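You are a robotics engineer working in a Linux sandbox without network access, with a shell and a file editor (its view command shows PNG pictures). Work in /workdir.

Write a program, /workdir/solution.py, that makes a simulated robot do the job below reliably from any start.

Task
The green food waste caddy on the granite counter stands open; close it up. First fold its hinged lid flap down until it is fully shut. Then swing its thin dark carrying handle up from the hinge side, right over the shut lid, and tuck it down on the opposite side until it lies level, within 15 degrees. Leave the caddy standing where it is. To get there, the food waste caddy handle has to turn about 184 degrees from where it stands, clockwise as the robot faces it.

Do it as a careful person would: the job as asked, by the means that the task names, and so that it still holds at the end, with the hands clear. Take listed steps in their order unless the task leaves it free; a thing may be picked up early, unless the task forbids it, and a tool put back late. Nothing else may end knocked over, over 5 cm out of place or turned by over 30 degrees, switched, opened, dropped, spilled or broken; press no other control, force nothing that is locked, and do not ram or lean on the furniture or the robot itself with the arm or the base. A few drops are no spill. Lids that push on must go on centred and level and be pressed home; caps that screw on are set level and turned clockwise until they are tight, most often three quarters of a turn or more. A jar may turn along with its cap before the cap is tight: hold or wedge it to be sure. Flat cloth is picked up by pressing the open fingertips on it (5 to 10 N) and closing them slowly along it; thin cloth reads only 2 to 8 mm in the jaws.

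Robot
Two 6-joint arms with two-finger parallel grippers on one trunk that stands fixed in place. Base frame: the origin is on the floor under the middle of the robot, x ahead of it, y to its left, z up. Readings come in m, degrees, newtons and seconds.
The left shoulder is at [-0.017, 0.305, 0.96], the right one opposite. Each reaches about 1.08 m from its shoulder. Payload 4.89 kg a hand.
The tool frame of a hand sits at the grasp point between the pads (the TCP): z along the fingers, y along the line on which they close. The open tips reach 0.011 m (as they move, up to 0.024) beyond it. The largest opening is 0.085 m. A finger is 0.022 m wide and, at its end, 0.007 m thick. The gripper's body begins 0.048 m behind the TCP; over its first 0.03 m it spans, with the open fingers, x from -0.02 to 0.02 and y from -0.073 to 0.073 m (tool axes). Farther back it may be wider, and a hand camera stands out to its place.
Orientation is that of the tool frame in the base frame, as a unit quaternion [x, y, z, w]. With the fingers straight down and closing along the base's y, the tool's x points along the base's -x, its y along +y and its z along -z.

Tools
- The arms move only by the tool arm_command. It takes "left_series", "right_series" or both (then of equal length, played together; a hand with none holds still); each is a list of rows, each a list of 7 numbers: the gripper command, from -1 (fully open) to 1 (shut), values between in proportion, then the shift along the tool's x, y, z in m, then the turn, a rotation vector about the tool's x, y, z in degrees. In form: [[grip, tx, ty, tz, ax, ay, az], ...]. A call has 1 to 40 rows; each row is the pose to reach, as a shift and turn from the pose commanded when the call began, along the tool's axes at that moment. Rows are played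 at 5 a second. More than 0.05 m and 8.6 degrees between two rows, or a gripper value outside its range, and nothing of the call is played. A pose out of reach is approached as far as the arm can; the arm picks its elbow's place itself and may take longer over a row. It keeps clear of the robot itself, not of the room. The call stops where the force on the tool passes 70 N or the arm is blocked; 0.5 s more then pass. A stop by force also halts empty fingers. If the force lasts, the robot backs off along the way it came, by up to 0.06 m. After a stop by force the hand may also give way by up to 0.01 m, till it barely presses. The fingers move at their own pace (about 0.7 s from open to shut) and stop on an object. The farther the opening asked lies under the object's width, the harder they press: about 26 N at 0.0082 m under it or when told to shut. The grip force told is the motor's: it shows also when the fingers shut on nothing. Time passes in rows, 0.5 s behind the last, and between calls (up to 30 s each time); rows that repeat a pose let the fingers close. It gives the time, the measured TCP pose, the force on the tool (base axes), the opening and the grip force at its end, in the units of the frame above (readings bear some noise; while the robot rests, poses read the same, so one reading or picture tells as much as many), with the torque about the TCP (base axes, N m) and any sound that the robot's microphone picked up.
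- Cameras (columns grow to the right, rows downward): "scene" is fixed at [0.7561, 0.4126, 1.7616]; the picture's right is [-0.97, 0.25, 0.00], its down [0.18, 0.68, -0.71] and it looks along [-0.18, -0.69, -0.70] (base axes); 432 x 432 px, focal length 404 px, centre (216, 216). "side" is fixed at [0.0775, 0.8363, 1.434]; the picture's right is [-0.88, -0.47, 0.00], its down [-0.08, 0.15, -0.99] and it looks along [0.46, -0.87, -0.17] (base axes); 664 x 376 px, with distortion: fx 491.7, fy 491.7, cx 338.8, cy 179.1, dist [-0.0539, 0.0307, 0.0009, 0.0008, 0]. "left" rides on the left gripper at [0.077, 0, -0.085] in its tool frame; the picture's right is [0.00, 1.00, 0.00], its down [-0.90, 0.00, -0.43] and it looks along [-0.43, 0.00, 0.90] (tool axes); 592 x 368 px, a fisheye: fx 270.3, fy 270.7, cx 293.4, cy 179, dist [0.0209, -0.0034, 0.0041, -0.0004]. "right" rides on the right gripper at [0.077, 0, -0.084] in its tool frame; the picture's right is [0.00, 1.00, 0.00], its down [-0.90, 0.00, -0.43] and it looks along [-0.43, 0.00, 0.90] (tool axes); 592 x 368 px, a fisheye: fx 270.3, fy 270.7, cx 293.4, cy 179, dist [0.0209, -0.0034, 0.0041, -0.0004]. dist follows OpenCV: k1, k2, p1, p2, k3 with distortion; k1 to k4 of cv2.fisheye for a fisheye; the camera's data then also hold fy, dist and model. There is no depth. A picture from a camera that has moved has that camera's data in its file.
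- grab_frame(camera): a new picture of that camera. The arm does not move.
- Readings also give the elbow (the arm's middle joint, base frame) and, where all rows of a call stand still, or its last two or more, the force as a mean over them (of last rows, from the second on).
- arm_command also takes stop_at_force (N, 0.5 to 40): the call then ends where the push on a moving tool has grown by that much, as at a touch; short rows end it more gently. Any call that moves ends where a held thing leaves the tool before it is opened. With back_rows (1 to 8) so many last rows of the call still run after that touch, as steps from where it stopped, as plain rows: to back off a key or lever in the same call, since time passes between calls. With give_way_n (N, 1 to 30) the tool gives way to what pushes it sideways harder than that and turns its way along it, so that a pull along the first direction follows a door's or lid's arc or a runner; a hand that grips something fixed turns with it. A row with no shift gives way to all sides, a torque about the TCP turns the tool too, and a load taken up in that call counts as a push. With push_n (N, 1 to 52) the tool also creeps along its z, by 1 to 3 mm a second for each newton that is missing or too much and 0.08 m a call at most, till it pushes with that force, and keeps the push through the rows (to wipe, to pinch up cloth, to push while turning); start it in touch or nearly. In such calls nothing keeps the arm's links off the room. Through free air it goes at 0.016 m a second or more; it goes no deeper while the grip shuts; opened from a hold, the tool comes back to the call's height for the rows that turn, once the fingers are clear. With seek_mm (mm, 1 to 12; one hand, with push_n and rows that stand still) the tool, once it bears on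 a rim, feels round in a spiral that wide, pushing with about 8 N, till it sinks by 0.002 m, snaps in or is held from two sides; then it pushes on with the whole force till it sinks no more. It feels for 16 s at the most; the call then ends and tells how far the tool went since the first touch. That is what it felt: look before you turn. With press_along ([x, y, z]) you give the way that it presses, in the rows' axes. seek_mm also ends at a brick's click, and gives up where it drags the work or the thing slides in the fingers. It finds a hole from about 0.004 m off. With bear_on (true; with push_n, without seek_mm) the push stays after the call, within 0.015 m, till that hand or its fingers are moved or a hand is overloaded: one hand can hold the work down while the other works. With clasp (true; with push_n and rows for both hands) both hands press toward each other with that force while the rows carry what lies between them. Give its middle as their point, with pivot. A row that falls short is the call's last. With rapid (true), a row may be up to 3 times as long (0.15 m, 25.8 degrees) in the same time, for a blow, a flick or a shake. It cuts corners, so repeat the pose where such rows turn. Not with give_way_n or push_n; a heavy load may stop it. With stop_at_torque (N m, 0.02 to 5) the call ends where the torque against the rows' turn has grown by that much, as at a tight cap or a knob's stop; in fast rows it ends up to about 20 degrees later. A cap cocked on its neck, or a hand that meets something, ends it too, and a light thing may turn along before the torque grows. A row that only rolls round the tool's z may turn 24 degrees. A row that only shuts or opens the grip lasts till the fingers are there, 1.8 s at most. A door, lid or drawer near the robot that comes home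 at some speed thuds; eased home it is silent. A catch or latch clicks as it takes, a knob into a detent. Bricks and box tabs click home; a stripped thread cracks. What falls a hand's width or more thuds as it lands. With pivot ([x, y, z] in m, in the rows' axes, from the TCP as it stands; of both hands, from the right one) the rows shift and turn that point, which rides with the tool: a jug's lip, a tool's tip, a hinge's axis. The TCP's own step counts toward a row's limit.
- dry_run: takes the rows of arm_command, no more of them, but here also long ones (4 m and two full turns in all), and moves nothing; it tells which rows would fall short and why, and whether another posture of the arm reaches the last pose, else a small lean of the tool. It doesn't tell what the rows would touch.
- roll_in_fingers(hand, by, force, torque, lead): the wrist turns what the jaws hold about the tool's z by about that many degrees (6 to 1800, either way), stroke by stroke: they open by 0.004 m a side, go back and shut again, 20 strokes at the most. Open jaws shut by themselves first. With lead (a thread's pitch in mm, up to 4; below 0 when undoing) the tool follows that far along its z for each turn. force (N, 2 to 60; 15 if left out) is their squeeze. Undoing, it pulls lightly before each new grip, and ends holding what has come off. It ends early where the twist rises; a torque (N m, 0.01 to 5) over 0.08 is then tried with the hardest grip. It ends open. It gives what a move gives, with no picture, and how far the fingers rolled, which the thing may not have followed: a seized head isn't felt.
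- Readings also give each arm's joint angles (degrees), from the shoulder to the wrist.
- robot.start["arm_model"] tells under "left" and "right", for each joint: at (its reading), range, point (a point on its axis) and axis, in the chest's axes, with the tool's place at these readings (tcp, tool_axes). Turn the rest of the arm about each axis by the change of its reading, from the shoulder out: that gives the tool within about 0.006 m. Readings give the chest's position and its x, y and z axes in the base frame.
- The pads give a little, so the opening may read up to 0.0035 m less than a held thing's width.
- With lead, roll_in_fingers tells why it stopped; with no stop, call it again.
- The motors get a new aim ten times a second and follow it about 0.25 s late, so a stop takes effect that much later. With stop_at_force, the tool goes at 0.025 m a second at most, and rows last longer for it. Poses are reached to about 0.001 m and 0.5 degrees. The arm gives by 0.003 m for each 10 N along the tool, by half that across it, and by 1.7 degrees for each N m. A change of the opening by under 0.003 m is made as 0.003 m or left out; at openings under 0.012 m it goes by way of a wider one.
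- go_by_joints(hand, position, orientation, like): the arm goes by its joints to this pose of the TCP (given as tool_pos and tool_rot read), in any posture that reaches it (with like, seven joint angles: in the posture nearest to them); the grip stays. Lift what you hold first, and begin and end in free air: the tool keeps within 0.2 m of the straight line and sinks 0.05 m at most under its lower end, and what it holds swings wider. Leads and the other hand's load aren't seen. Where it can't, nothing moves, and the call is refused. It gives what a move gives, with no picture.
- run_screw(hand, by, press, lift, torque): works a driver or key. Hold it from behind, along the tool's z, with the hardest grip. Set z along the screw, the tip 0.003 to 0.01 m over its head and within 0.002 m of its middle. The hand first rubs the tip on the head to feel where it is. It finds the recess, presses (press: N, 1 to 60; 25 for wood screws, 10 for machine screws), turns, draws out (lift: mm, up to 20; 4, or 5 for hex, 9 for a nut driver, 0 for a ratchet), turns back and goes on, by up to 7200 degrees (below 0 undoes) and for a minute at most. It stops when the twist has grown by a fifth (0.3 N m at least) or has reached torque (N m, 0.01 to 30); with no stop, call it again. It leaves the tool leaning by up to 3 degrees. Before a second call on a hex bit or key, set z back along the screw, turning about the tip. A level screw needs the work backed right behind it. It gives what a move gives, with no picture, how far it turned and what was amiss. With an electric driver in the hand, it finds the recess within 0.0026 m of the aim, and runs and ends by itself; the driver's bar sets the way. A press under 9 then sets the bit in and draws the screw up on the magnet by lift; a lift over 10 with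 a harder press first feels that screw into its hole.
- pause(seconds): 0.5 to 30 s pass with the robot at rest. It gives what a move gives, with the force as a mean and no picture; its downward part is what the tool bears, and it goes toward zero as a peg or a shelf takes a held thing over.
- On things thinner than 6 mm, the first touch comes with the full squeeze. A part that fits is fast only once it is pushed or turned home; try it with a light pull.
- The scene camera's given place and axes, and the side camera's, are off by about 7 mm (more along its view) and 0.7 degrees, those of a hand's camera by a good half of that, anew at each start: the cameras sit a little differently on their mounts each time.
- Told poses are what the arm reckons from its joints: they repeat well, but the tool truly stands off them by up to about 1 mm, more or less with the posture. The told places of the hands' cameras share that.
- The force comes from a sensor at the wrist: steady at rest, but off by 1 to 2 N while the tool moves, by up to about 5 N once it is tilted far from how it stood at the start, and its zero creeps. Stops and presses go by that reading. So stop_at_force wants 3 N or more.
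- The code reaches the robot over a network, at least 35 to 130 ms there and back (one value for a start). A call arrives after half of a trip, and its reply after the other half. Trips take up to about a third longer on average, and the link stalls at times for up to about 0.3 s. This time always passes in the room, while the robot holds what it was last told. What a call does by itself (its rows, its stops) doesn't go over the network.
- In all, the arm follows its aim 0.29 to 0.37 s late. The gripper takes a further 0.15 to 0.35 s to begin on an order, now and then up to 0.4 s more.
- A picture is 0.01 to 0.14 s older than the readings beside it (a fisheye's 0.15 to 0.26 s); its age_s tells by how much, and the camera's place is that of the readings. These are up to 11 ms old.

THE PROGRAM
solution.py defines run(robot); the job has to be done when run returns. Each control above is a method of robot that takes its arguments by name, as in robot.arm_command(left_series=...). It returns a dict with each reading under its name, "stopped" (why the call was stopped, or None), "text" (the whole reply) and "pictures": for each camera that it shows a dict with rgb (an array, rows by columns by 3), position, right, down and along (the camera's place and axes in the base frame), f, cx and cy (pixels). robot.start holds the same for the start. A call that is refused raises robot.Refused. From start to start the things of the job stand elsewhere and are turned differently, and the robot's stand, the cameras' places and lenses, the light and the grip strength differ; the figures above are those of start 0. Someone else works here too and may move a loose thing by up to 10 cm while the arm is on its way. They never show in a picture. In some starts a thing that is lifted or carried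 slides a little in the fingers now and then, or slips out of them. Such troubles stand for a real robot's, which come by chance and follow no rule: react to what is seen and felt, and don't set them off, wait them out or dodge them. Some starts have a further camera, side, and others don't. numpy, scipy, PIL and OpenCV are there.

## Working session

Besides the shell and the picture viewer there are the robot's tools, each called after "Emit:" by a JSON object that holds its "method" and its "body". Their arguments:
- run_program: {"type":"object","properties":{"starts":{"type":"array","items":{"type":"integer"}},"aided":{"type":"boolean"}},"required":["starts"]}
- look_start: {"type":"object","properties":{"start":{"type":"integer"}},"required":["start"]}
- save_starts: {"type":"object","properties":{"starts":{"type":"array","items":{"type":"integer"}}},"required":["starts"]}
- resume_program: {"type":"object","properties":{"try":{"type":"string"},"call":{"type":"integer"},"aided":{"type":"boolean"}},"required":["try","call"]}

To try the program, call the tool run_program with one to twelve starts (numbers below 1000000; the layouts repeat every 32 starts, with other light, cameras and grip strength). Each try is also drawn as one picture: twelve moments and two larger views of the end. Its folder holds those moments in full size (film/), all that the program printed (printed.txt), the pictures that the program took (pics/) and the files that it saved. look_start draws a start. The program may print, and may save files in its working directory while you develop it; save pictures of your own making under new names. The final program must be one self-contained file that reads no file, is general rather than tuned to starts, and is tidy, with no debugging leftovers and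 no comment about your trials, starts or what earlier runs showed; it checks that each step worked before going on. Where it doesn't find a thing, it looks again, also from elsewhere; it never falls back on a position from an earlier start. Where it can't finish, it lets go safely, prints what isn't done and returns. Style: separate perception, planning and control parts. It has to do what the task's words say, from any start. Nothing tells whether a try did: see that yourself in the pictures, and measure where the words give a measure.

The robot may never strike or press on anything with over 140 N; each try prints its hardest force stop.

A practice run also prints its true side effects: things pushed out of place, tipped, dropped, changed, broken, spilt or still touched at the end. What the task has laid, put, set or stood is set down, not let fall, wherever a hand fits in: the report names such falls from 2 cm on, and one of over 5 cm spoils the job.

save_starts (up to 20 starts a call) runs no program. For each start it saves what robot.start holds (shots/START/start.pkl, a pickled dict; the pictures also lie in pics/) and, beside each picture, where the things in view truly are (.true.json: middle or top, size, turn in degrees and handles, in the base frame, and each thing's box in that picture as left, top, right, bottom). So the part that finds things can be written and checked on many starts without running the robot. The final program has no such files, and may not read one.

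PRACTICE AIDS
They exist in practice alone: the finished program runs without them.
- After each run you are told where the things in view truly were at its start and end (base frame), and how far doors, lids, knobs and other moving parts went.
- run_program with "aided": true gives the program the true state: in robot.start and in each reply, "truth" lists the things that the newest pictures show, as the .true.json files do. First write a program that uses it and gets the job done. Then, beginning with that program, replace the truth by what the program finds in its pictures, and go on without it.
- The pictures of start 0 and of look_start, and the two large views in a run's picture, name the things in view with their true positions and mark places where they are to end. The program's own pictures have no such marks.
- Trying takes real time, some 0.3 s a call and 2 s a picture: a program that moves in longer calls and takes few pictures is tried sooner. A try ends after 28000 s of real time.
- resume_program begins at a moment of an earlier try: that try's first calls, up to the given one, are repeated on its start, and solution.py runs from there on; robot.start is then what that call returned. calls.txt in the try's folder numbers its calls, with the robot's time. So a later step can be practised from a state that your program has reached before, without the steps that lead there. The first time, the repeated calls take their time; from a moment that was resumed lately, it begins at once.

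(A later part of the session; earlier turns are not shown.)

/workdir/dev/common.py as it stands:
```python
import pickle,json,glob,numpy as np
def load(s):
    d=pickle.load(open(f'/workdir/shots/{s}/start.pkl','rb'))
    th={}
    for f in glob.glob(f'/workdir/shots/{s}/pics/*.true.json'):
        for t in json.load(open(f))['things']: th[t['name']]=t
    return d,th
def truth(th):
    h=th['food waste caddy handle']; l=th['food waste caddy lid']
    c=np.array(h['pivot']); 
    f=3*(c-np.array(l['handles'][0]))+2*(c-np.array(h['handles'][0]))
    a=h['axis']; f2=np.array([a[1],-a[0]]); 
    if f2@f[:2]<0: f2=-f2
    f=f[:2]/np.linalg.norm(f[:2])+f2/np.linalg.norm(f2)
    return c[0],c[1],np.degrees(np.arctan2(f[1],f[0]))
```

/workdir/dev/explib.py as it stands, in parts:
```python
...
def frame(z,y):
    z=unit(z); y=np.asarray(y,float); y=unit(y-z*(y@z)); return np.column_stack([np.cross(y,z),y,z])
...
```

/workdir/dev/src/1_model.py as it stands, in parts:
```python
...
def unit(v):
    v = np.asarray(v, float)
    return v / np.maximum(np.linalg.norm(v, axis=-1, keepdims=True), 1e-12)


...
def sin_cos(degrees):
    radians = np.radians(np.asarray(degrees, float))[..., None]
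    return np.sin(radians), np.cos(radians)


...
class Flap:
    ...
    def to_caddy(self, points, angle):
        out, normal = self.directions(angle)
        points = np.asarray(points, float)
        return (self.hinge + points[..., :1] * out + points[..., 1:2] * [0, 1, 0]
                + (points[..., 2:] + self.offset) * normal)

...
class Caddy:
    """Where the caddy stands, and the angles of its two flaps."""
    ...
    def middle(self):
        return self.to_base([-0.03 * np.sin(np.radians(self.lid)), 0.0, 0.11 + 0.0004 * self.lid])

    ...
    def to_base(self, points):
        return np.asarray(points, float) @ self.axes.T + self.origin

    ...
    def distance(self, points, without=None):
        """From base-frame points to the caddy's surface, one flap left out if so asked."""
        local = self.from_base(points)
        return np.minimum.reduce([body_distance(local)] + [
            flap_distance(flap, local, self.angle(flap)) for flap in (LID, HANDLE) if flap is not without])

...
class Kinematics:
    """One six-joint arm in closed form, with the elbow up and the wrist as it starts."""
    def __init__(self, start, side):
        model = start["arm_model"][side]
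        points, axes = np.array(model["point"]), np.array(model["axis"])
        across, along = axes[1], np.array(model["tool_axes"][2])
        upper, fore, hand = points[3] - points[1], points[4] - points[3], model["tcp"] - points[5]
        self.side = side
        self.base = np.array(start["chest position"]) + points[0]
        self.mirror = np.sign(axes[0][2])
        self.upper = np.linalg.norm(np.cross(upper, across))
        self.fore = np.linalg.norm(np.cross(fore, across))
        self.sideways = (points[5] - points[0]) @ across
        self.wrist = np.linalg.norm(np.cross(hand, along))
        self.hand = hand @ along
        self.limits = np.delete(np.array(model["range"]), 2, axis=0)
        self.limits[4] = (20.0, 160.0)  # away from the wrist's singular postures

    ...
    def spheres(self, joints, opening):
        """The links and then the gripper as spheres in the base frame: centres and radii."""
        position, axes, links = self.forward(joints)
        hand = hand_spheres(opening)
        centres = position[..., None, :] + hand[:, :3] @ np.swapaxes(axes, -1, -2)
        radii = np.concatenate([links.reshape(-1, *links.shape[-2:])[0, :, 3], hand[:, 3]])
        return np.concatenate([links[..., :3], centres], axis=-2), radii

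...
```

```bash
cd /workdir; ls dev dev/src runs; cat > dev/src/2_see.py <<'E'
# ======================================================================================
# Perception
# ======================================================================================

GREEN_ABOVE_BACKGROUND = 0.085
HAND_MOUNT_ERROR = np.array([0.004] * 3 + [np.radians(0.4)] * 3)
FIXED_MOUNT_ERROR = np.array([0.007, 0.007, 0.012] + [np.radians(0.7)] * 3)


def ring(outline, height):
    """Corner points of a level rounded rectangle."""
    half_x, half_y, radius = outline
    s, c = sin_cos(np.linspace(0, 90, 5))
    quarter = np.hstack([half_x - radius + radius * c, half_y - radius + radius * s, 0 * s + height])
    return np.vstack([quarter * [a, b, 1] for a in (-1, 1) for b in (-1, 1)])


WALL_POINTS = np.vstack([ring(FOOT, 0.0), ring(NECK, NECK_HEIGHT)])
RIM_POINTS = np.vstack([ring(RIM, NECK_HEIGHT), ring(RIM, RIM_HEIGHT)])
LID_POINTS = np.vstack([ring(LID_PLATE, side * LID.thickness / 2) for side in (-1, 1)]) + [LID_MIDDLE, 0, 0]


def outline_distance(caddy, eye, rays):
    """Angles in radians by which rays from the eye miss the caddy's green parts (below 0: hit)."""
    misses = []
    for points in (WALL_POINTS, RIM_POINTS, LID.to_caddy(LID_POINTS, caddy.lid)):
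        sights = caddy.to_base(points) - eye
        ahead = unit(sights.mean(axis=0))
        right = unit([ahead[1] + 1e-9, -ahead[0], 0.0])
        flat = sights @ np.array([right, np.cross(ahead, right)]).T / np.maximum(sights @ ahead, 1e-3)[:, None]
        hull = sights[cv2.convexHull(flat.astype(np.float32), returnPoints=False)[:, 0]]
        misses.append((rays @ unit(np.cross(np.roll(hull, -1, axis=0), hull)).T).max(axis=1))
    return np.minimum.reduce(misses)


class View:
    """One picture, reduced to its greenness and to rays along the outline of the green."""

    def __init__(self, camera, picture, robot_spheres):
        self.camera, self.picture, self.robot_spheres = camera, picture, robot_spheres
        self.focal = np.array([picture["f"], picture.get("fy", picture["f"])])
        self.centre = np.array([picture["cx"], picture["cy"]])
        self.distortion = np.asarray(picture.get("dist", np.zeros(5)), float)
        self.fisheye = picture.get("model") == "fisheye"
        self.told_eye = np.asarray(picture["position"], float)
        self.told_axes = np.column_stack([picture[name] for name in ("right", "down", "along")])

        red, green, blue = cv2.split(cv2.GaussianBlur(picture["rgb"].astype(np.float32), (0, 0), 0.8))
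        greenness = (green - np.maximum(red, blue)) / (green + 25)
        background = np.median(greenness[(greenness < 0.06) & (green > np.percentile(green, 60))])
        self.greenness = greenness - np.clip(np.nan_to_num(background), -0.05, 0.01)
        self.mask = self.green_patch()
        self.edge_rays = self.visible_rays(self.edge_pixels())[1]
        step = max(3, int(np.sqrt(self.mask.sum() / 500)))
        rows, columns = np.mgrid[:green.shape[0]:step, :green.shape[1]:step].reshape(2, -1)
        near = cv2.dilate(self.mask, np.ones((1 + 16 * step, 1 + 16 * step), np.uint8))[rows, columns] > 0
        pixels, self.area_rays = self.visible_rays(np.c_[columns[near], rows[near]])
        self.area_green = self.mask[pixels[:, 1], pixels[:, 0]] > 0

    @property
    def shows_green(self):
        return len(self.edge_rays) >= 25 and self.area_green.sum() >= 40

    def green_patch(self):
        """The largest cluster of clearly green pixels, with its paler surroundings."""
        mask = (self.greenness > GREEN_ABOVE_BACKGROUND).astype(np.uint8)
        strong = cv2.morphologyEx((self.greenness > 2 * GREEN_ABOVE_BACKGROUND).astype(np.uint8),
                                  cv2.MORPH_OPEN, np.ones((3, 3), np.uint8))
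        count, clusters = cv2.connectedComponents(cv2.dilate(strong, np.ones((25, 25), np.uint8)))
        if count < 2:
            return np.zeros_like(mask)
        cluster = clusters == np.bincount(clusters[strong > 0]).argmax()
        parts = cv2.connectedComponents(mask)[1]
        return np.isin(parts, np.unique(parts[cluster & (strong > 0)])).astype(np.uint8)

    def sample(self, pixels):
        return map_coordinates(self.greenness, [pixels[..., 1], pixels[..., 0]], order=1, mode="nearest")

    def edge_pixels(self):
        """Points where the green ends sharply, each moved to the steepest drop."""
        contours = cv2.findContours(self.mask, cv2.RETR_EXTERNAL, cv2.CHAIN_APPROX_NONE)[0]
        if not contours:
            return np.zeros((0, 2))
        points = np.vstack(contours)[:, 0]
        points = points[::max(1, len(points) // 250)]
        smooth = cv2.GaussianBlur(self.mask.astype(np.float32), (0, 0), 2.0)
        outward = -unit(np.stack([g[points[:, 1], points[:, 0]] for g in np.gradient(smooth)[::-1]], axis=-1))
        steps = np.arange(-4.0, 3.01, 0.25)
        profile = self.sample(points[:, None] + steps[:, None] * outward[:, None])
        drop = profile[:, :-8] - profile[:, 8:]
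        refined = points + steps[4:-4][drop.argmax(axis=1), None] * outward
        return refined[drop.max(axis=1) > 0.05]

    def visible_rays(self, pixels):
        """Those pixels, and their rays in the camera's axes, that the robot does not cover."""
        pixels = pixels[self.in_frame(pixels)]
        if not len(pixels):
            return pixels, np.zeros((0, 3))
        flat = (pixels - self.centre) / self.focal
        undistort = cv2.fisheye.undistortPoints if self.fisheye else cv2.undistortPoints
        rays = unit(np.c_[undistort(flat[:, None], np.eye(3), self.distortion)[:, 0], np.ones(len(flat))])
        free = ~self.behind_robot(rays @ self.told_axes.T)
        return pixels[free], rays[free]

    def in_frame(self, pixels):
        inside = ((pixels >= 4) & (pixels < np.array(self.greenness.shape[::-1]) - 4)).all(axis=-1)
        return inside & (np.linalg.norm((pixels - self.centre) / self.focal, axis=-1) < 1.02)

    def behind_robot(self, rays):
        """Which base-frame rays meet the robot while they are still above the counter."""
        centres, radii = self.robot_spheres
        sights = centres - self.told_eye
        ranges = np.linalg.norm(sights, axis=1)
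        apart = ranges > radii + 0.02
        margin = 0.006 + 0.012 * ranges[apart]
        width = np.arcsin(np.minimum((radii[apart] + margin) / ranges[apart], 1))
        return (rays @ unit(sights[apart]).T > np.cos(width)).any(axis=-1)

    def placed(self, mount):
        """The camera's place and axes, corrected by a shift and a turn in its own frame."""
        return self.told_eye + self.told_axes @ mount[:3], self.told_axes @ cv2.Rodrigues(mount[3:])[0]

    def project(self, points, mount):
        eye, axes = self.placed(mount)
        local = (points - eye) @ axes
        local[..., 2] = np.maximum(local[..., 2], 1e-3)
        if self.fisheye:
            flat = cv2.fisheye.distortPoints((local[..., :2] / local[..., 2:]).reshape(-1, 1, 2),
                                             np.eye(3), self.distortion)
        else:
            flat = cv2.projectPoints(local.reshape(-1, 3), np.zeros(3), np.zeros(3), np.eye(3), self.distortion)[0]
        return self.centre + self.focal * flat.reshape(*points.shape[:-1], 2)

    def edge_errors(self, caddy, mount):
        eye, axes = self.placed(mount)
        return self.focal[0] * outline_distance(caddy, eye, self.edge_rays @ axes.T)

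    def agreement(self, caddy, mount):
        """1 where the model covers just the green. Green may be missing, as the plastic mirrors."""
        eye, axes = self.placed(mount)
        miss = self.focal[0] * outline_distance(caddy, eye, self.area_rays @ axes.T)
        stray, bare = (self.area_green & (miss > 2)).sum(), (~self.area_green & (miss < -2)).sum()
        area = 1 - (3 * stray + 0.7 * bare) / self.area_green.sum()
        return 0.5 * max(area, 0) + 0.5 * np.mean(np.abs(self.edge_errors(caddy, mount)) < 2)

    def handle_evidence(self, caddy, mount, angles):
        """For each angle, how well a dark strap shows there against the green (below 0: it is not there)."""
        straps = [(out, side * HANDLE_HALF_SPAN, 0) for side in (-1, 1) for out in np.linspace(0.02, 0.1, 17)]
        bar = [(HANDLE_LENGTH, y, 0) for y in np.linspace(-0.08, 0.08, 17)]
        points = caddy.to_base(HANDLE.to_caddy(straps + bar, angles[:, None]))
        eye = self.placed(mount)[0]
        rays = unit(points - eye)
        on_the_way = points[..., None, :] - np.linspace(0.006, 0.24, 40)[:, None] * rays[..., None, :]
        pixels = self.project(points, mount)
        telling = ((caddy.distance(on_the_way, without=HANDLE).min(axis=-1) > 0.001)
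                   & (self.focal[0] * outline_distance(caddy, eye, rays.reshape(-1, 3)) < -3).reshape(rays.shape[:2])
                   & self.in_frame(pixels) & ~self.behind_robot(rays))
        width = 1 + 2 * int(0.012 * self.focal[0] / np.linalg.norm(caddy.middle - eye) + 2)
        around = cv2.morphologyEx(self.greenness, cv2.MORPH_CLOSE, np.ones((width, width), np.uint8))
        around = map_coordinates(around, [pixels[..., 1], pixels[..., 0]], order=1, mode="nearest")
        darkness = np.clip((around - self.sample(pixels)) / np.maximum(around, 1e-3), 0, 1)
        return np.where(telling & (around > 0.12), 2 * darkness - 0.8, 0).sum(axis=1)


class Locator:
    """Fits the caddy's outline to views, and learns on the way how each camera is mounted."""

    def __init__(self):
        self.mounts = {}

    def mount(self, camera):
        """The camera's correction, and the weight matrix of what is known about it."""
        spread = HAND_MOUNT_ERROR if camera in SIDES else FIXED_MOUNT_ERROR
        return self.mounts.get(camera, (np.zeros(6), np.diag(1 / spread)))

    def fit(self, views, guess, scales, free_mounts=True):
        """Robust fit, its scale in pixels shrinking. Gives the caddy, its score and the mounts."""
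        cameras = sorted({view.camera for view in views})
        priors = [self.mount(camera) for camera in cameras]

        def unpack(values):
            caddy = replace(guess, x=values[0], y=values[1], yaw=values[2], lid=values[3])
            mounts = values[4:].reshape(-1, 6) if free_mounts else [mean for mean, _ in priors]
            return caddy, dict(zip(cameras, mounts))

        def residuals(values, scale):
            caddy, mounts = unpack(values)
            parts = [[(caddy.lid - np.clip(caddy.lid, LID.closed, LID.opened)) * 2]]
            for view in views:
                errors = view.edge_errors(caddy, mounts[view.camera])
                width = np.where(errors > 0, 2 * scale, scale)
                parts.append(errors / np.sqrt(1 + (errors / width) ** 2) * 0.4)
            parts += [weight @ (mounts[camera] - mean) for camera, (mean, weight) in zip(cameras, priors)]
            return np.concatenate(parts)

        values = np.array([guess.x, guess.y, guess.yaw, guess.lid])
        steps = [0.01, 0.01, 5.0, 5.0]
        if free_mounts:
            values = np.concatenate([values] + [mean for mean, _ in priors])
            steps += [0.01] * 6 * len(cameras)
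        for scale in scales:
            result = least_squares(residuals, values, args=(scale,), x_scale=steps, ftol=1e-3, max_nfev=12)
            values = result.x

        caddy, mounts = unpack(values)
        score = np.mean([view.agreement(caddy, mounts[view.camera]) for view in views])
        learnt = {}
        if free_mounts:
            covariance = np.linalg.inv(result.jac.T @ result.jac + 1e-6 * np.eye(len(values)))
            for i, camera in enumerate(cameras):
                block = covariance[4 + 6 * i:10 + 6 * i, 4 + 6 * i:10 + 6 * i]
                learnt[camera] = mounts[camera], np.linalg.cholesky(np.linalg.inv(block)).T
        return replace(caddy, lid=float(np.clip(caddy.lid, LID.closed, LID.opened))), score, learnt

    def guesses(self, views, last):
        """Starting points for a search: under the green's middle, in all turns and lid states."""
        view = max(views, key=lambda v: -(v.told_axes @ v.area_rays[v.area_green].mean(axis=0))[2])
        ray = view.told_axes @ view.area_rays[view.area_green].mean(axis=0)
        if last is None:
            states = [Caddy(0, 0, yaw) for yaw in range(0, 360, 20)]
        else:
            states = [replace(last, x=0, y=0, yaw=last.yaw + turn, lid=lid)
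                      for turn in (0, -25, 25) for lid in (LID.opened, 55.0, LID.closed)]
        for state in states:
            spot = view.told_eye + ray * (state.middle[2] - view.told_eye[2]) / min(ray[2], -0.1) - state.middle
            yield replace(state, x=spot[0], y=spot[1])

    def locate(self, views, last=None, learn=False):
        """The caddy as these views show it, or None. It is first sought where it was last."""
        views = [view for view in views if view.shows_green]
        if not views:
            return None
        fits = [] if last is None else [self.fit(views, last, (4, 1.5))]
        if not fits or fits[0][1] < 0.85:
            rough = [self.fit(views, guess, (20, 6), free_mounts=False) for guess in self.guesses(views, last)]
            rough.sort(key=lambda fit: -fit[1])
            fits += [self.fit(views, fit[0], (4, 1.5)) for fit in rough[:4]]
        caddy, score, mounts = max(fits, key=lambda fit: fit[1])
        if score < 0.65:
            return None
        if learn:
            self.mounts.update(mounts)
        return caddy

    def handle_angle(self, views, caddy):
        """The handle's angle, or None where the views do not show it clearly."""
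        angles = np.arange(HANDLE.closed - 4, HANDLE.opened + 5, 2.0)
        evidence = sum(view.handle_evidence(caddy, self.mount(view.camera)[0], angles) for view in views)
        best = evidence.argmax()
        rival = evidence[np.abs(angles - angles[best]) > 20].max()
        if evidence[best] < 4 or evidence[best] - rival < 3:
            return None
        return float(np.clip(angles[best], HANDLE.closed, HANDLE.opened))


E
cd dev; cat > lib.py <<'E'
import glob as _g
exec(''.join(open(f).read() for f in sorted(_g.glob('/workdir/dev/src/[1-3]_*.py'))))
from common import *
def start_views(d,cams=('scene','side')):
    K={n:Kinematics(d,n) for n in SIDES}
    S=[K[n].spheres(np.delete(d[n+'_joint angles'],2),0.085) for n in SIDES]
    sp=(np.vstack([s[0] for s in S]),np.concatenate([s[1] for s in S]))
    return [View(c,d['pictures'][c],sp) for c in cams if c in d['pictures']]
wrap=lambda a:(a+180)%360-180
E
cat > seetest.py <<'E'
from lib import *
import time
for s in range(32):
    d,th=load(s); t=truth(th); out=f'{s:2d}'
    for cams in [('scene',),('scene','side'),('scene','left','right')]:
        t0=time.time(); V=start_views(d,cams); L=Locator(); c=L.locate(V,learn=True)
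        if c is None: out+=' | none'; continue
        sc=[round(float(v.agreement(c,L.mount(v.camera)[0])),2) for v in V if v.shows_green]
        out+=f' | {1000*(c.x-t[0]):4.0f} {1000*(c.y-t[1]):4.0f} {wrap(c.yaw-t[2]):5.1f} lid {c.lid:3.0f} h {L.handle_angle(V,c)} {sc} {time.time()-t0:.1f}s'
    print(out,flush=True)
E
OMP_NUM_THREADS=1 python3 seetest.py
```

```text
dev:
cam.py
common.py
explib.py
kin.py
overlay.py
plantest.py
show.py
src

dev/src:
1_model.py
3_plan.py

runs:
003_start5
004_start7
005_start7
 0 |  -11   -0   0.6 lid 108 h None [0.89] 0.7s |   -8    2  -0.5 lid 108 h 184.0 [0.89, 0.88] 1.6s |   -5   -4   0.8 lid 108 h 184.0 [0.89, 0.91, 0.89] 2.5s
 1 |   -8   -1  -1.9 lid 108 h 184.0 [0.74] 0.9s |   -6   -2  -0.0 lid 108 h 184.0 [0.74, 0.86] 1.5s |   -3   -3   0.6 lid 108 h 184.0 [0.73, 0.72, 0.94] 2.6s
 2 |    1   -2   0.6 lid 108 h None [0.89] 0.7s |    5    3   0.2 lid 108 h 184.0 [0.89, 0.93] 1.5s |    3   -2   0.1 lid 108 h 184.0 [0.89, 0.87, 0.88] 2.5s
 3 |   -9   16   0.5 lid 107 h 182.0 [0.75] 0.8s |   -5    8  -0.0 lid 107 h 184.0 [0.75, 0.83] 1.7s |   -5    1   0.6 lid 108 h 184.0 [0.75, 0.68, 0.8] 2.6s
 4 |    2  -11   1.3 lid 108 h 184.0 [0.77] 0.8s |   -5    1  -1.2 lid 108 h 184.0 [0.77, 0.89] 2.1s |   -1   -4  -0.0 lid 108 h None [0.77, 0.98, 0.99] 2.8s
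 5 |    1    2   0.2 lid 108 h None [0.66] 1.0s |    1    6  -0.3 lid 108 h 184.0 [0.65, 0.89] 1.8s |   -1   -4   0.1 lid 108 h 184.0 [0.66, 0.78, 0.91] 3.2s
 6 |   -3   15  -1.3 lid 108 h 184.0 [0.95] 0.8s |   -3   11  -0.8 lid 108 h 184.0 [0.95, 0.83] 1.7s |  -11   -3  -1.3 lid 108 h None [0.95, 0.86] 1.6s
 7 |   -0    0  -0.2 lid 108 h 184.0 [0.76] 0.8s |    0    2  -1.1 lid 108 h 184.0 [0.77, 0.66] 2.2s |   -2   -2  -0.9 lid 107 h 184.0 [0.77, 0.83, 0.96] 3.6s
 8 |    9    3   0.7 lid 108 h None [0.94] 0.8s |    9   -2  -0.3 lid 107 h 184.0 [0.94, 0.83] 1.9s |   -4   -3   0.6 lid 108 h 184.0 [0.94, 0.82, 0.76] 2.5s
 9 |  -26   -6  -1.1 lid 108 h None [0.96] 0.9s |  -13   -4  -1.3 lid 108 h None [0.96, 0.81] 1.9s |   -4   -1  -1.2 lid 108 h None [0.96, 0.98, 0.91] 2.8s
10 |   12   -3   1.5 lid 108 h None [0.94] 0.8s |   10    1   0.7 lid 107 h 184.0 [0.94, 0.77] 2.2s |   -5   -5   0.8 lid 108 h None [0.94, 0.93, 0.92] 2.6s
11 |    6  -13  -0.9 lid 107 h 184.0 [0.68] 1.0s |   -1    2  -0.4 lid 108 h 184.0 [0.68, 0.71] 2.0s |   -1   -1  -0.5 lid 108 h 184.0 [0.68, 0.95, 0.88] 2.8s
12 |    6   18  -0.6 lid 108 h 184.0 [0.99] 0.7s |    4   10  -0.8 lid 108 h 184.0 [0.99, 0.85] 1.6s |    6   -1  -0.7 lid 108 h 184.0 [0.99, 0.99, 0.89] 2.7s
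13 |    1    4  -0.9 lid 108 h 184.0 [0.93] 0.8s |   -3    5  -1.0 lid 108 h 184.0 [0.93, 0.93] 1.7s |   -7    2   0.0 lid 108 h 184.0 [0.93, 1.0, 0.96] 2.9s
14 | none |   -2   10   0.4 lid 108 h 184.0 [0.58, 0.88] 2.0s |   -9    9  -0.6 lid 108 h 184.0 [0.59, 1.0, 0.93] 2.8s
15 |   -1   -5  -0.3 lid 108 h 184.0 [0.82] 0.9s |    6    4   0.5 lid 108 h 184.0 [0.82, 0.8] 1.8s |   -3   -5   0.4 lid 108 h 184.0 [0.82, 0.88, 0.96] 3.1s
16 |   -8    5   0.4 lid 108 h None [0.87] 0.8s |   -2    2   1.2 lid 108 h None [0.87, 0.96] 1.7s |   -1    1 178.3 lid   9 h -4.0 [0.84, 0.7, 0.95] 2.7s
17 |   -7   28  -0.2 lid 107 h None [0.94] 1.0s |    3   19  -0.2 lid 107 h None [0.94, 0.94] 1.9s |   -8    1   0.0 lid 108 h 184.0 [0.94, 0.9, 0.62] 3.4s
18 |  -16   17  -1.4 lid 108 h None [0.96] 0.7s |   -5    6  -1.3 lid 107 h 184.0 [0.96, 0.8] 1.6s |   -2    1  -0.8 lid 108 h None [0.96, 0.92, 1.0] 2.5s
19 | none | none |   -2   -1   0.0 lid 108 h 184.0 [0.61, 0.93, 0.94] 2.5s
20 |    3   -9   0.0 lid 108 h 184.0 [0.72] 0.9s |    0    2   0.5 lid 108 h 184.0 [0.72, 0.8] 1.8s |   -3   -3   0.1 lid 108 h 184.0 [0.72, 0.96, 0.85] 2.5s
21 | none |    9    5  -0.6 lid 108 h 184.0 [0.62, 0.83] 1.7s |    8   -5  -0.9 lid 108 h 180.0 [0.61, 0.92, 0.98] 2.8s
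22 |    5   21  -0.3 lid 108 h 184.0 [0.84] 0.9s |    1   21  -0.0 lid 108 h 184.0 [0.84, 0.97] 1.6s |    1   -2  -0.5 lid 108 h 184.0 [0.84, 0.81, 0.74] 3.2s
23 |   -6  -14 -179.8 lid   6 h None [0.74] 1.1s |   -2   -9   0.3 lid 108 h 184.0 [0.79, 0.77] 2.2s |   -5   -6  -0.2 lid 108 h None [0.79, 0.93, 0.99] 2.8s
24 |  -20   11 179.4 lid   6 h 38.0 [0.65] 1.0s | none |   -9   10  87.8 lid  95 h None [0.58, 0.57, 0.84] 3.5s
25 | none |   -5   -8  -0.2 lid 108 h 184.0 [0.59, 0.93] 1.5s |   -5   -4  -0.4 lid 108 h 184.0 [0.59, 0.98, 0.88] 2.7s
26 |  -20   -3   1.1 lid 108 h None [0.89] 0.7s |   -6    5   0.1 lid 107 h 184.0 [0.89, 0.86] 1.7s |   -7   -1  -0.0 lid 108 h None [0.89, 0.99, 0.97] 2.4s
27 |   -1   12   0.8 lid 108 h 184.0 [0.89] 0.8s |   -3    0   0.3 lid 108 h 184.0 [0.89, 0.82] 1.8s |   -2   -2   0.8 lid 108 h 184.0 [0.89, 0.82, 0.69] 3.1s
28 |    7   -5   1.1 lid 108 h 184.0 [0.83] 0.9s |    7    1   1.5 lid 107 h 184.0 [0.83, 0.8] 1.8s |    1    1   1.0 lid 107 h 184.0 [0.83, 0.62, 0.8] 2.8s
29 |    4   19   0.1 lid 108 h None [0.98] 0.8s |    3   12   0.5 lid 108 h 184.0 [0.98, 0.81] 1.7s |    4   -1  -0.4 lid 108 h 184.0 [0.98, 0.84, 0.85] 2.1s
30 |    9    7  -0.1 lid 108 h 184.0 [0.84] 0.8s |    8    7   0.3 lid 108 h 184.0 [0.84, 0.85] 1.7s |    7   -9   0.2 lid 108 h 184.0 [0.84, 0.91, 0.82] 2.9s
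31 |    5    5   0.4 lid 108 h 184.0 [0.79] 1.0s |    1   -4  -0.8 lid 108 h 184.0 [0.79, 0.96] 1.9s |   -2   -3  -0.4 lid 108 h 184.0 [0.79, 0.91, 0.99] 2.6s
```

```bash
cd /workdir/dev; cat > vis.py <<'E'
from lib import *
from PIL import Image
def tile(v,c,mount=None,size=400,mode='both'):
    mount=np.zeros(6) if mount is None else mount
    pts=[c.to_base(p) for p in (WALL_POINTS,RIM_POINTS,LID.to_caddy(LID_POINTS,c.lid))]
    uv=v.project(np.vstack(pts),mount); H,W=v.mask.shape
    uv=np.clip(uv,0,[W,H]); ctr=(uv.min(0)+uv.max(0))/2; half=max((uv.max(0)-uv.min(0)).max()*0.62,20); S=size/2/half
    gx,gy=np.meshgrid((np.arange(size)-size/2)/S+ctr[0],(np.arange(size)-size/2)/S+ctr[1])
    im=cv2.remap((255*(v.picture['rgb']/255.)**.65).astype('u1'),gx.astype('f4'),gy.astype('f4'),cv2.INTER_CUBIC)
    flat=(np.c_[gx.ravel(),gy.ravel()]-v.centre)/v.focal
    und=cv2.fisheye.undistortPoints if v.fisheye else cv2.undistortPoints
    rays=unit(np.c_[und(flat[:,None],np.eye(3),v.distortion)[:,0],np.ones(len(flat))])
    eye,ax=v.placed(mount); ins=(outline_distance(c,eye,rays@ax.T)<0).reshape(size,size).astype('u1')
    occ=v.behind_robot(rays@v.told_axes.T).reshape(size,size)
    g=cv2.remap(v.greenness.astype('f4'),gx.astype('f4'),gy.astype('f4'),cv2.INTER_LINEAR)
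    gi=cv2.applyColorMap(np.clip((g+0.03)/0.2*255,0,255).astype('u1'),cv2.COLORMAP_TURBO)[...,::-1].copy()
    im[occ]=(im[occ]*[.6,.6,1]+[0,0,0]).astype('u1')
    cv2.drawContours(im,cv2.findContours(ins,cv2.RETR_LIST,cv2.CHAIN_APPROX_NONE)[0],-1,(255,0,0),1)
    hp=v.project(c.to_base(HANDLE.to_caddy([(0,-.088,0),(.05,-.088,0),(.101,-.088,0),(.101,0,0),(.101,.088,0),(.05,.088,0),(0,.088,0)],c.handle)),mount)
    cv2.polylines(im,[((hp-ctr)*S+size/2).astype('i4')],False,(255,0,255),1)
    if len(v.edge_rays):
        for p in (v.project(eye+v.edge_rays@ax.T,mount)-ctr)*S+size/2: cv2.circle(im,(int(p[0]),int(p[1])),1,(255,255,0),-1)
    return np.vstack([im,gi]) if mode=='both' else im
def sheet(tiles,n,path='/tmp/m.png'):
    while len(tiles)%n: tiles.append(np.zeros_like(tiles[0]))
    Image.fromarray(np.vstack([np.hstack(tiles[i:i+n]) for i in range(0,len(tiles),n)])).save(path)
E
python3 - <<'E'
from vis import *
T=[]
for s,cam in [(14,'scene'),(19,'scene'),(19,'side'),(24,'scene'),(24,'side'),(24,'left'),(23,'scene'),(16,'left'),(25,'scene'),(21,'scene')]:
    d,th=load(s); V=start_views(d,(cam,)); L=Locator(); c,sc,m=L.fit(V,Caddy(*truth(th)),(10,4,1.5)); print(s,cam,sc)
    T.append(tile(V[0],c,m[cam][0],320))
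sheet(T,5)
E
```

```text
14 scene 0.5872764786795048
19 scene 0.6099165596919127
19 side 0.7505185222535968
24 scene 0.664563320647585
24 side 0.5079012188001751
24 left 0.8405159693464705
23 scene 0.7883731617647058
16 left 0.5918762411120364
25 scene 0.592871794871795
21 scene 0.6151415770609319
```

View /tmp/m.png

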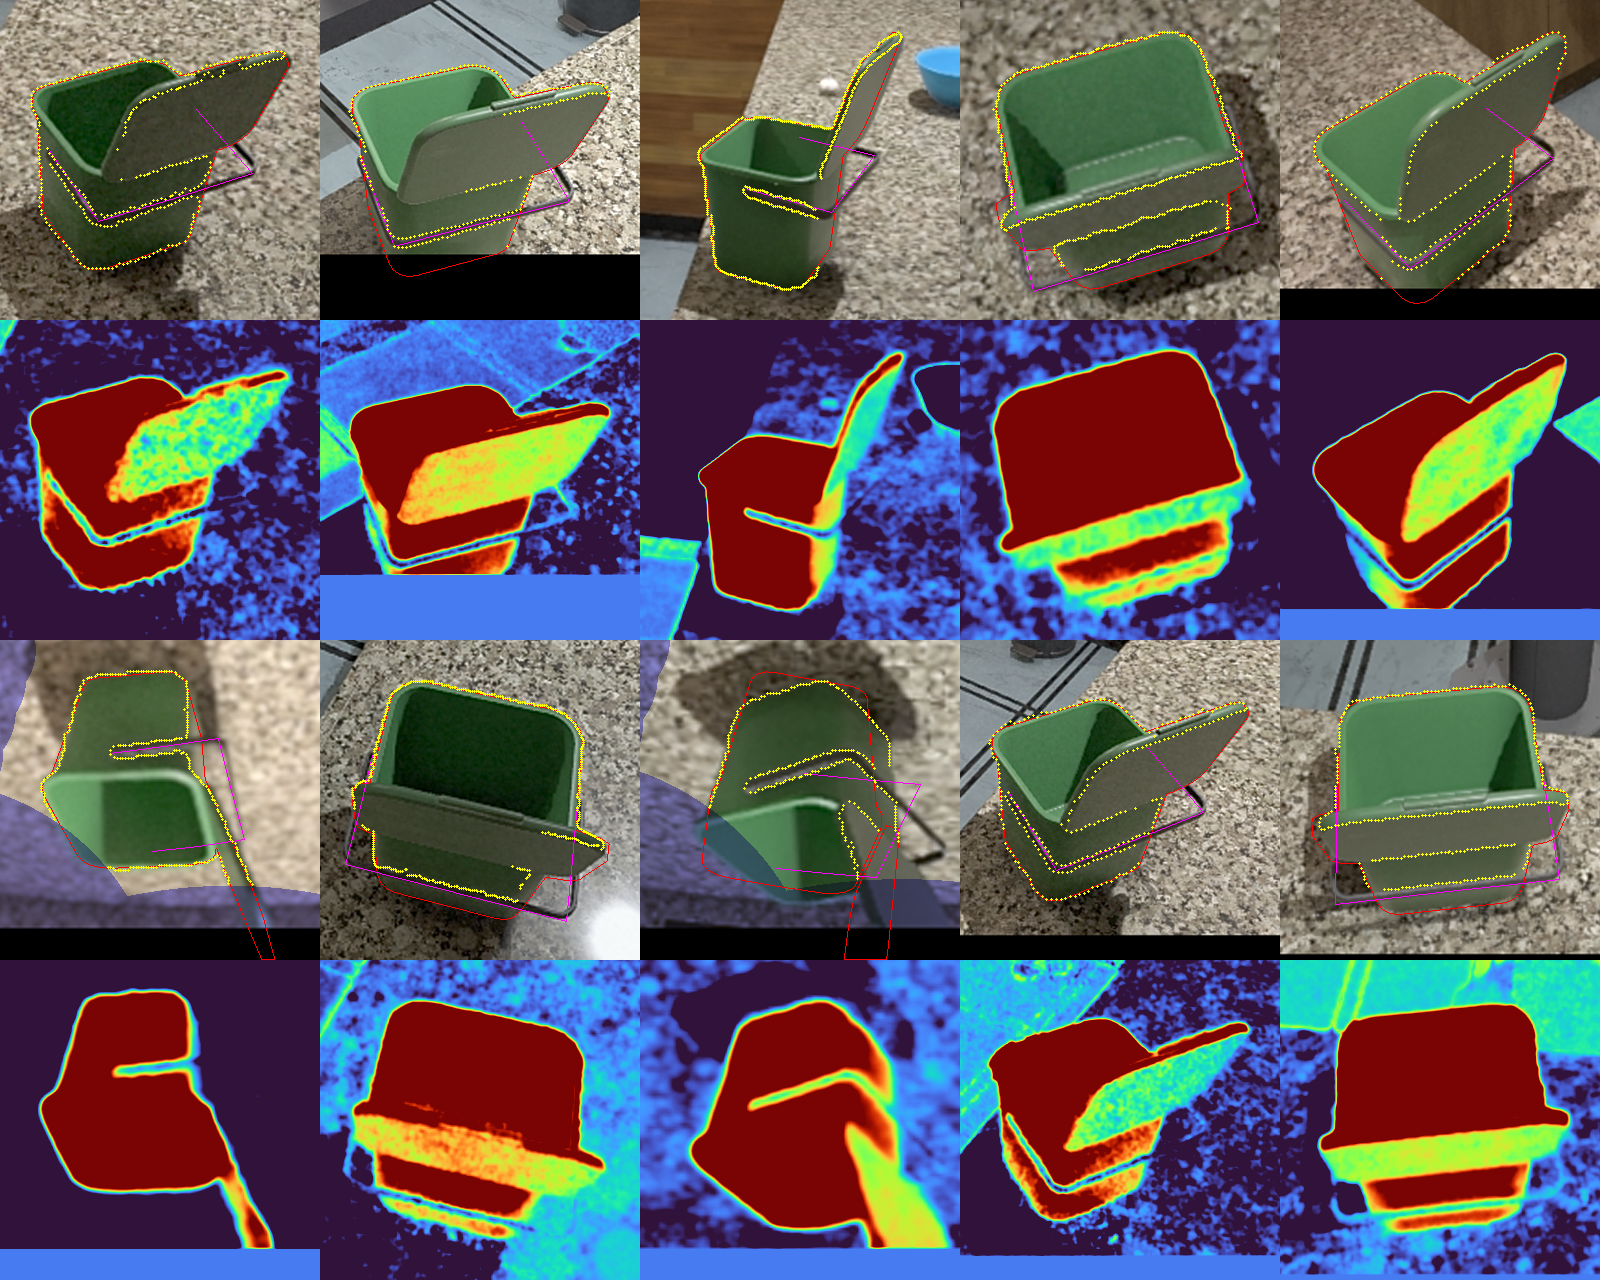

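```bash
cd /workdir/dev; python3 - <<'E'
import re
p='src/2_see.py'; s=open(p).read()
s=s.replace('GREEN_ABOVE_BACKGROUND = 0.085\n','PALE_GREEN, FULL_GREEN = 0.05, 0.16\n')
s=s.replace('''class View:
''','''def greenness(rgb):
    """How much greener each pixel is than the granite. Grey, blue and brown come out below 0."""
    red, green, blue = cv2.split(np.log(cv2.GaussianBlur(rgb.astype(np.float32), (0, 0), 0.8) + 20))
    over_red, over_blue = green - red, green - blue
    granite = ((over_red > -0.2) & (over_red < 0.04) & (over_blue > 0.02) & (over_blue < 0.3)
               & (green > np.percentile(green, 60)))
    if granite.any():
        over_red, over_blue = over_red - np.median(over_red[granite]), over_blue - np.median(over_blue[granite])
    return np.minimum(over_red, over_blue + 0.08)


def square(size):
    return np.ones((2 * (int(size) // 2) + 1,) * 2, np.uint8)


class View:
''')
a=s.index('        red, green, blue = cv2.split(cv2.Gaussian'); b=s.index('        self.mask = self.green_patch()')
s=s[:a]+'        self.greenness = greenness(picture["rgb"])\n'+s[b:]
s=s.replace('np.mgrid[:green.shape[0]:step, :green.shape[1]:step]','np.mgrid[:self.mask.shape[0]:step, :self.mask.shape[1]:step]')
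s=s.replace('np.ones((1 + 16 * step, 1 + 16 * step), np.uint8)','square(16 * step)')
a=s.index('        mask = (self.greenness > GREEN_ABOVE'); b=s.index('    def sample(self')
s=s[:a]+'''        full = cv2.morphologyEx((self.greenness > FULL_GREEN).astype(np.uint8), cv2.MORPH_OPEN, square(3))
        pale = cv2.morphologyEx((self.greenness > PALE_GREEN).astype(np.uint8), cv2.MORPH_OPEN, square(3))
        count, clusters = cv2.connectedComponents(cv2.dilate(full, square(25)))
        if count < 2:
            return full
        core = (clusters == np.bincount(clusters[full > 0]).argmax()) & (full > 0)
        parts = cv2.connectedComponents(pale)[1]
        return np.isin(parts, np.unique(parts[core])).astype(np.uint8)

'''+s[b:]
a=s.index('        contours = cv2.findContours(self.mask'); b=s.index('    def visible_rays')
s=s[:a]+'''        bridged = cv2.morphologyEx(self.mask, cv2.MORPH_CLOSE, square(0.09 * np.sqrt(self.mask.sum())))
        contours = cv2.findContours(bridged, cv2.RETR_EXTERNAL, cv2.CHAIN_APPROX_NONE)[0]
        if not contours:
            return np.zeros((0, 2))
        points = np.vstack(contours)[:, 0]
        points = points[::max(1, len(points) // 250)]
        points = points[self.mask[points[:, 1], points[:, 0]] > 0]
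        smooth = cv2.GaussianBlur(bridged.astype(np.float32), (0, 0), 2.0)
        outward = -unit(np.stack([g[points[:, 1], points[:, 0]] for g in np.gradient(smooth)[::-1]], axis=-1))
        steps = np.arange(-4.0, 3.01, 0.25)
        profile = self.sample(points[:, None] + steps[:, None] * outward[:, None])
        drop = profile[:, :-8] - profile[:, 8:]
        refined = points + steps[4:-4][drop.argmax(axis=1), None] * outward
        return refined[drop.max(axis=1) > 0.04]

'''+s[b:]
s=s.replace('''        width = 1 + 2 * int(0.012 * self.focal[0] / np.linalg.norm(caddy.middle - eye) + 2)
        around = cv2.morphologyEx(self.greenness, cv2.MORPH_CLOSE, np.ones((width, width), np.uint8))
''','''        width = 0.024 * self.focal[0] / np.linalg.norm(caddy.middle - eye) + 4
        around = cv2.morphologyEx(self.greenness, cv2.MORPH_CLOSE, square(width))
''')
s=s.replace('''            parts = [[(caddy.lid - np.clip(caddy.lid, LID.closed, LID.opened)) * 2]]''','''            lid = np.clip(caddy.lid, LID.closed, LID.opened) if free_mounts else guess.lid
            parts = [[2 * (caddy.lid - lid)]]''')
open(p,'w').write(s)
E
python3 - <<'E'
from vis import *
T=[]
for s,cam in [(14,'scene'),(19,'scene'),(19,'side'),(24,'scene'),(24,'side'),(7,'side'),(23,'scene'),(16,'left'),(25,'scene'),(21,'scene')]:
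    d,th=load(s); V=start_views(d,(cam,)); L=Locator(); c,sc,m=L.fit(V,Caddy(*truth(th)),(10,4,1.5)); print(s,cam,sc)
    T.append(tile(V[0],c,m[cam][0],280))
sheet(T,5)
E
OMP_NUM_THREADS=1 python3 seetest.py | sed -E 's/ lid / L/g; s/ [0-9.]+s//g'
```

```text
14 scene 0.9739916055118526
19 scene 0.9337621497998856
19 side 0.9809090342568193
24 scene 0.9738481910404884
24 side 0.9721067221067221
7 side 0.9837535091099245
23 scene 0.8819800414348409
16 left 0.9954427083333333
25 scene 0.9259798994974875
21 scene 0.9520314746926458
 0 |  -12    2   0.4 L108 h 184.0 [0.97] |   -9    4  -0.7 L108 h 184.0 [0.97, 0.99] |   -5   -4   0.6 L108 h 184.0 [0.97, 0.98, 0.96]
 1 |    3   17  -0.8 L108 h 184.0 [0.9] |    1   11   0.6 L108 h 184.0 [0.9, 0.97] |   -0    0   0.5 L108 h 184.0 [0.89, 0.88, 0.98]
 2 |    3    2   1.1 L108 h None [0.97] |    7    5   0.6 L108 h 184.0 [0.97, 0.98] |    3   -2   0.4 L108 h 184.0 [0.97, 0.86, 0.93]
 3 |  -10   11   0.6 L108 h 182.0 [0.99] |   -7    7   0.2 L107 h 184.0 [0.99, 0.96] |   -5    1   0.6 L108 h 184.0 [0.99, 0.87, 0.9]
 4 |   -0   -7   1.2 L108 h 184.0 [0.98] |   -6    2  -1.3 L108 h 184.0 [0.97, 0.97] |   -1   -5   0.1 L108 h 184.0 [0.97, 1.0, 0.95]
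 5 |    5    6   0.0 L108 h 184.0 [0.91] |    3   10  -0.2 L108 h 184.0 [0.91, 0.98] |    2   -5  -0.2 L108 h 184.0 [0.91, 0.92, 0.97]
 6 |   -8   17  -1.4 L107 h 182.0 [0.94] |   -7   15  -0.3 L107 h 184.0 [0.94, 0.97] |  -12   -4  -1.4 L108 h 184.0 [0.94, 0.99]
 7 |    0   -1  -0.1 L108 h 184.0 [0.92] |   -0    1  -0.8 L108 h 184.0 [0.92, 0.98] |    1   -3   1.0 L107 h 184.0 [0.91, 0.97, 0.95]
 8 |    9    7   0.5 L107 h 184.0 [0.98] |   10    0  -0.5 L107 h 184.0 [0.98, 0.98] |   -4   -3   0.4 L108 h 184.0 [0.98, 0.85, 0.76]
 9 |  -30   -9  -1.4 L108 h 24.0 [0.94] |  -13   -4  -1.5 L107 h None [0.94, 0.96] |   -4   -2  -1.3 L108 h None [0.95, 1.0, 0.99]
10 |   12    2   1.6 L108 h 184.0 [0.99] |   11    3   0.6 L107 h 184.0 [0.99, 0.91] |   -2   -5   1.0 L108 h 184.0 [0.99, 0.95, 0.9]
11 |    3  -12  -0.5 L107 h 184.0 [0.94] |    3    2   0.4 L108 h 184.0 [0.94, 0.95] |   -1   -1  -0.5 L108 h 184.0 [0.94, 0.9, 0.97]
12 |    7   20  -0.8 L108 h 184.0 [0.99] |    4   11  -1.0 L108 h 184.0 [0.99, 0.97] |    7   -1  -1.2 L108 h 184.0 [0.99, 0.99, 0.97]
13 |    2    8  -0.8 L108 h 184.0 [0.99] |   -2    8  -1.1 L108 h 184.0 [0.99, 0.98] |   -4    3  -0.2 L108 h 184.0 [0.99, 0.92, 0.95]
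14 |  -13   16   0.5 L108 h 184.0 [0.98] |   -2   15   0.3 L108 h 184.0 [0.97, 0.94] |   -7    9   0.0 L108 h 184.0 [0.98, 0.96, 0.99]
15 |    1   -3  -0.7 L107 h 184.0 [0.96] |    8    6   0.3 L107 h 184.0 [0.96, 0.96] |   -3   -5   0.1 L108 h 184.0 [0.97, 0.99, 0.98]
16 |   -8    4   0.7 L108 h None [1.0] |    1    4   1.6 L108 h 184.0 [0.99, 0.96] |   -2    1   0.3 L108 h 184.0 [1.0, 1.0, 0.97]
17 |   -6   33  -0.1 L106 h None [0.95] |    4   22  -0.1 L106 h None [0.94, 0.93] |   -5    3   0.3 L108 h 184.0 [0.95, 0.89, 0.77]
18 |  -16   18  -1.5 L108 h 24.0 [0.93] |   -8   10  -0.6 L108 h 184.0 [0.94, 0.97] |   -0    0  -1.0 L108 h None [0.95, 0.94, 0.99]
19 |    8   -8  -0.6 L108 h 184.0 [0.93] |    3   -6   0.7 L108 h 184.0 [0.92, 0.98] |   -1   -1  -0.2 L108 h 184.0 [0.93, 0.9, 0.98]
20 |   -2   -0   0.9 L108 h 184.0 [0.94] |   -1    4   0.4 L108 h 184.0 [0.94, 0.97] |   -1   -3   0.7 L108 h 184.0 [0.94, 0.92, 0.89]
21 |   16    6  -1.0 L108 h 180.0 [0.95] |   10   10  -0.3 L108 h 184.0 [0.97, 0.98] |    9   -4  -0.6 L108 h 180.0 [0.96, 0.97, 0.96]
22 |    9   24  -1.1 L108 h 184.0 [0.96] |    0   22  -0.3 L108 h 184.0 [0.97, 1.0] |    3   -1  -1.0 L108 h 184.0 [0.98, 0.96, 0.98]
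23 |  -11  -11  -0.0 L108 h 184.0 [0.88] |   -4   -5   0.4 L108 h 184.0 [0.86, 0.98] |   -6   -5  -0.4 L108 h 184.0 [0.88, 0.97, 0.98]
24 |  -25   15   0.0 L107 h None [0.97] |   -8    3  -0.3 L108 h 184.0 [0.99, 0.97] |    2   -2   1.3 L108 h 184.0 [0.98, 0.93, 0.9]
25 |    3  -14  -1.7 L108 h 184.0 [0.93] |   -6   -8  -0.7 L108 h 184.0 [0.93, 0.97] |   -5   -4  -0.8 L108 h 184.0 [0.93, 0.95, 0.94]
26 |  -20    2   0.8 L107 h None [0.98] |   -7    8   0.0 L107 h 184.0 [0.98, 0.99] |   -8   -1  -0.2 L108 h None [0.98, 0.98, 0.98]
27 |    1   31   0.2 L108 h 184.0 [0.96] |   -1    9  -0.2 L108 h 184.0 [0.97, 0.89] |   -1   -1   0.7 L108 h 184.0 [0.98, 0.97, 0.79]
28 |    5   -2   0.9 L107 h 184.0 [0.97] |    5    3   1.5 L107 h 184.0 [0.97, 0.92] |    2    1   0.7 L107 h 184.0 [0.97, 0.84, 0.91]
29 |    4   20   0.1 L108 h 184.0 [0.98] |    3   14   0.3 L108 h 184.0 [0.98, 0.97] |    5   -1  -0.3 L108 h 184.0 [0.98, 1.0, 0.92]
30 |    8   11  -0.8 L108 h 184.0 [0.95] |    9    9   0.3 L108 h 184.0 [0.96, 0.99] |    8   -8  -0.6 L108 h 184.0 [0.96, 0.92, 0.89]
31 |   17    3   1.2 L107 h 184.0 [0.95] |    7   -4  -0.6 L108 h 184.0 [0.96, 0.97] |   -1   -3   0.5 L108 h 184.0 [0.96, 0.94, 1.0]
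```

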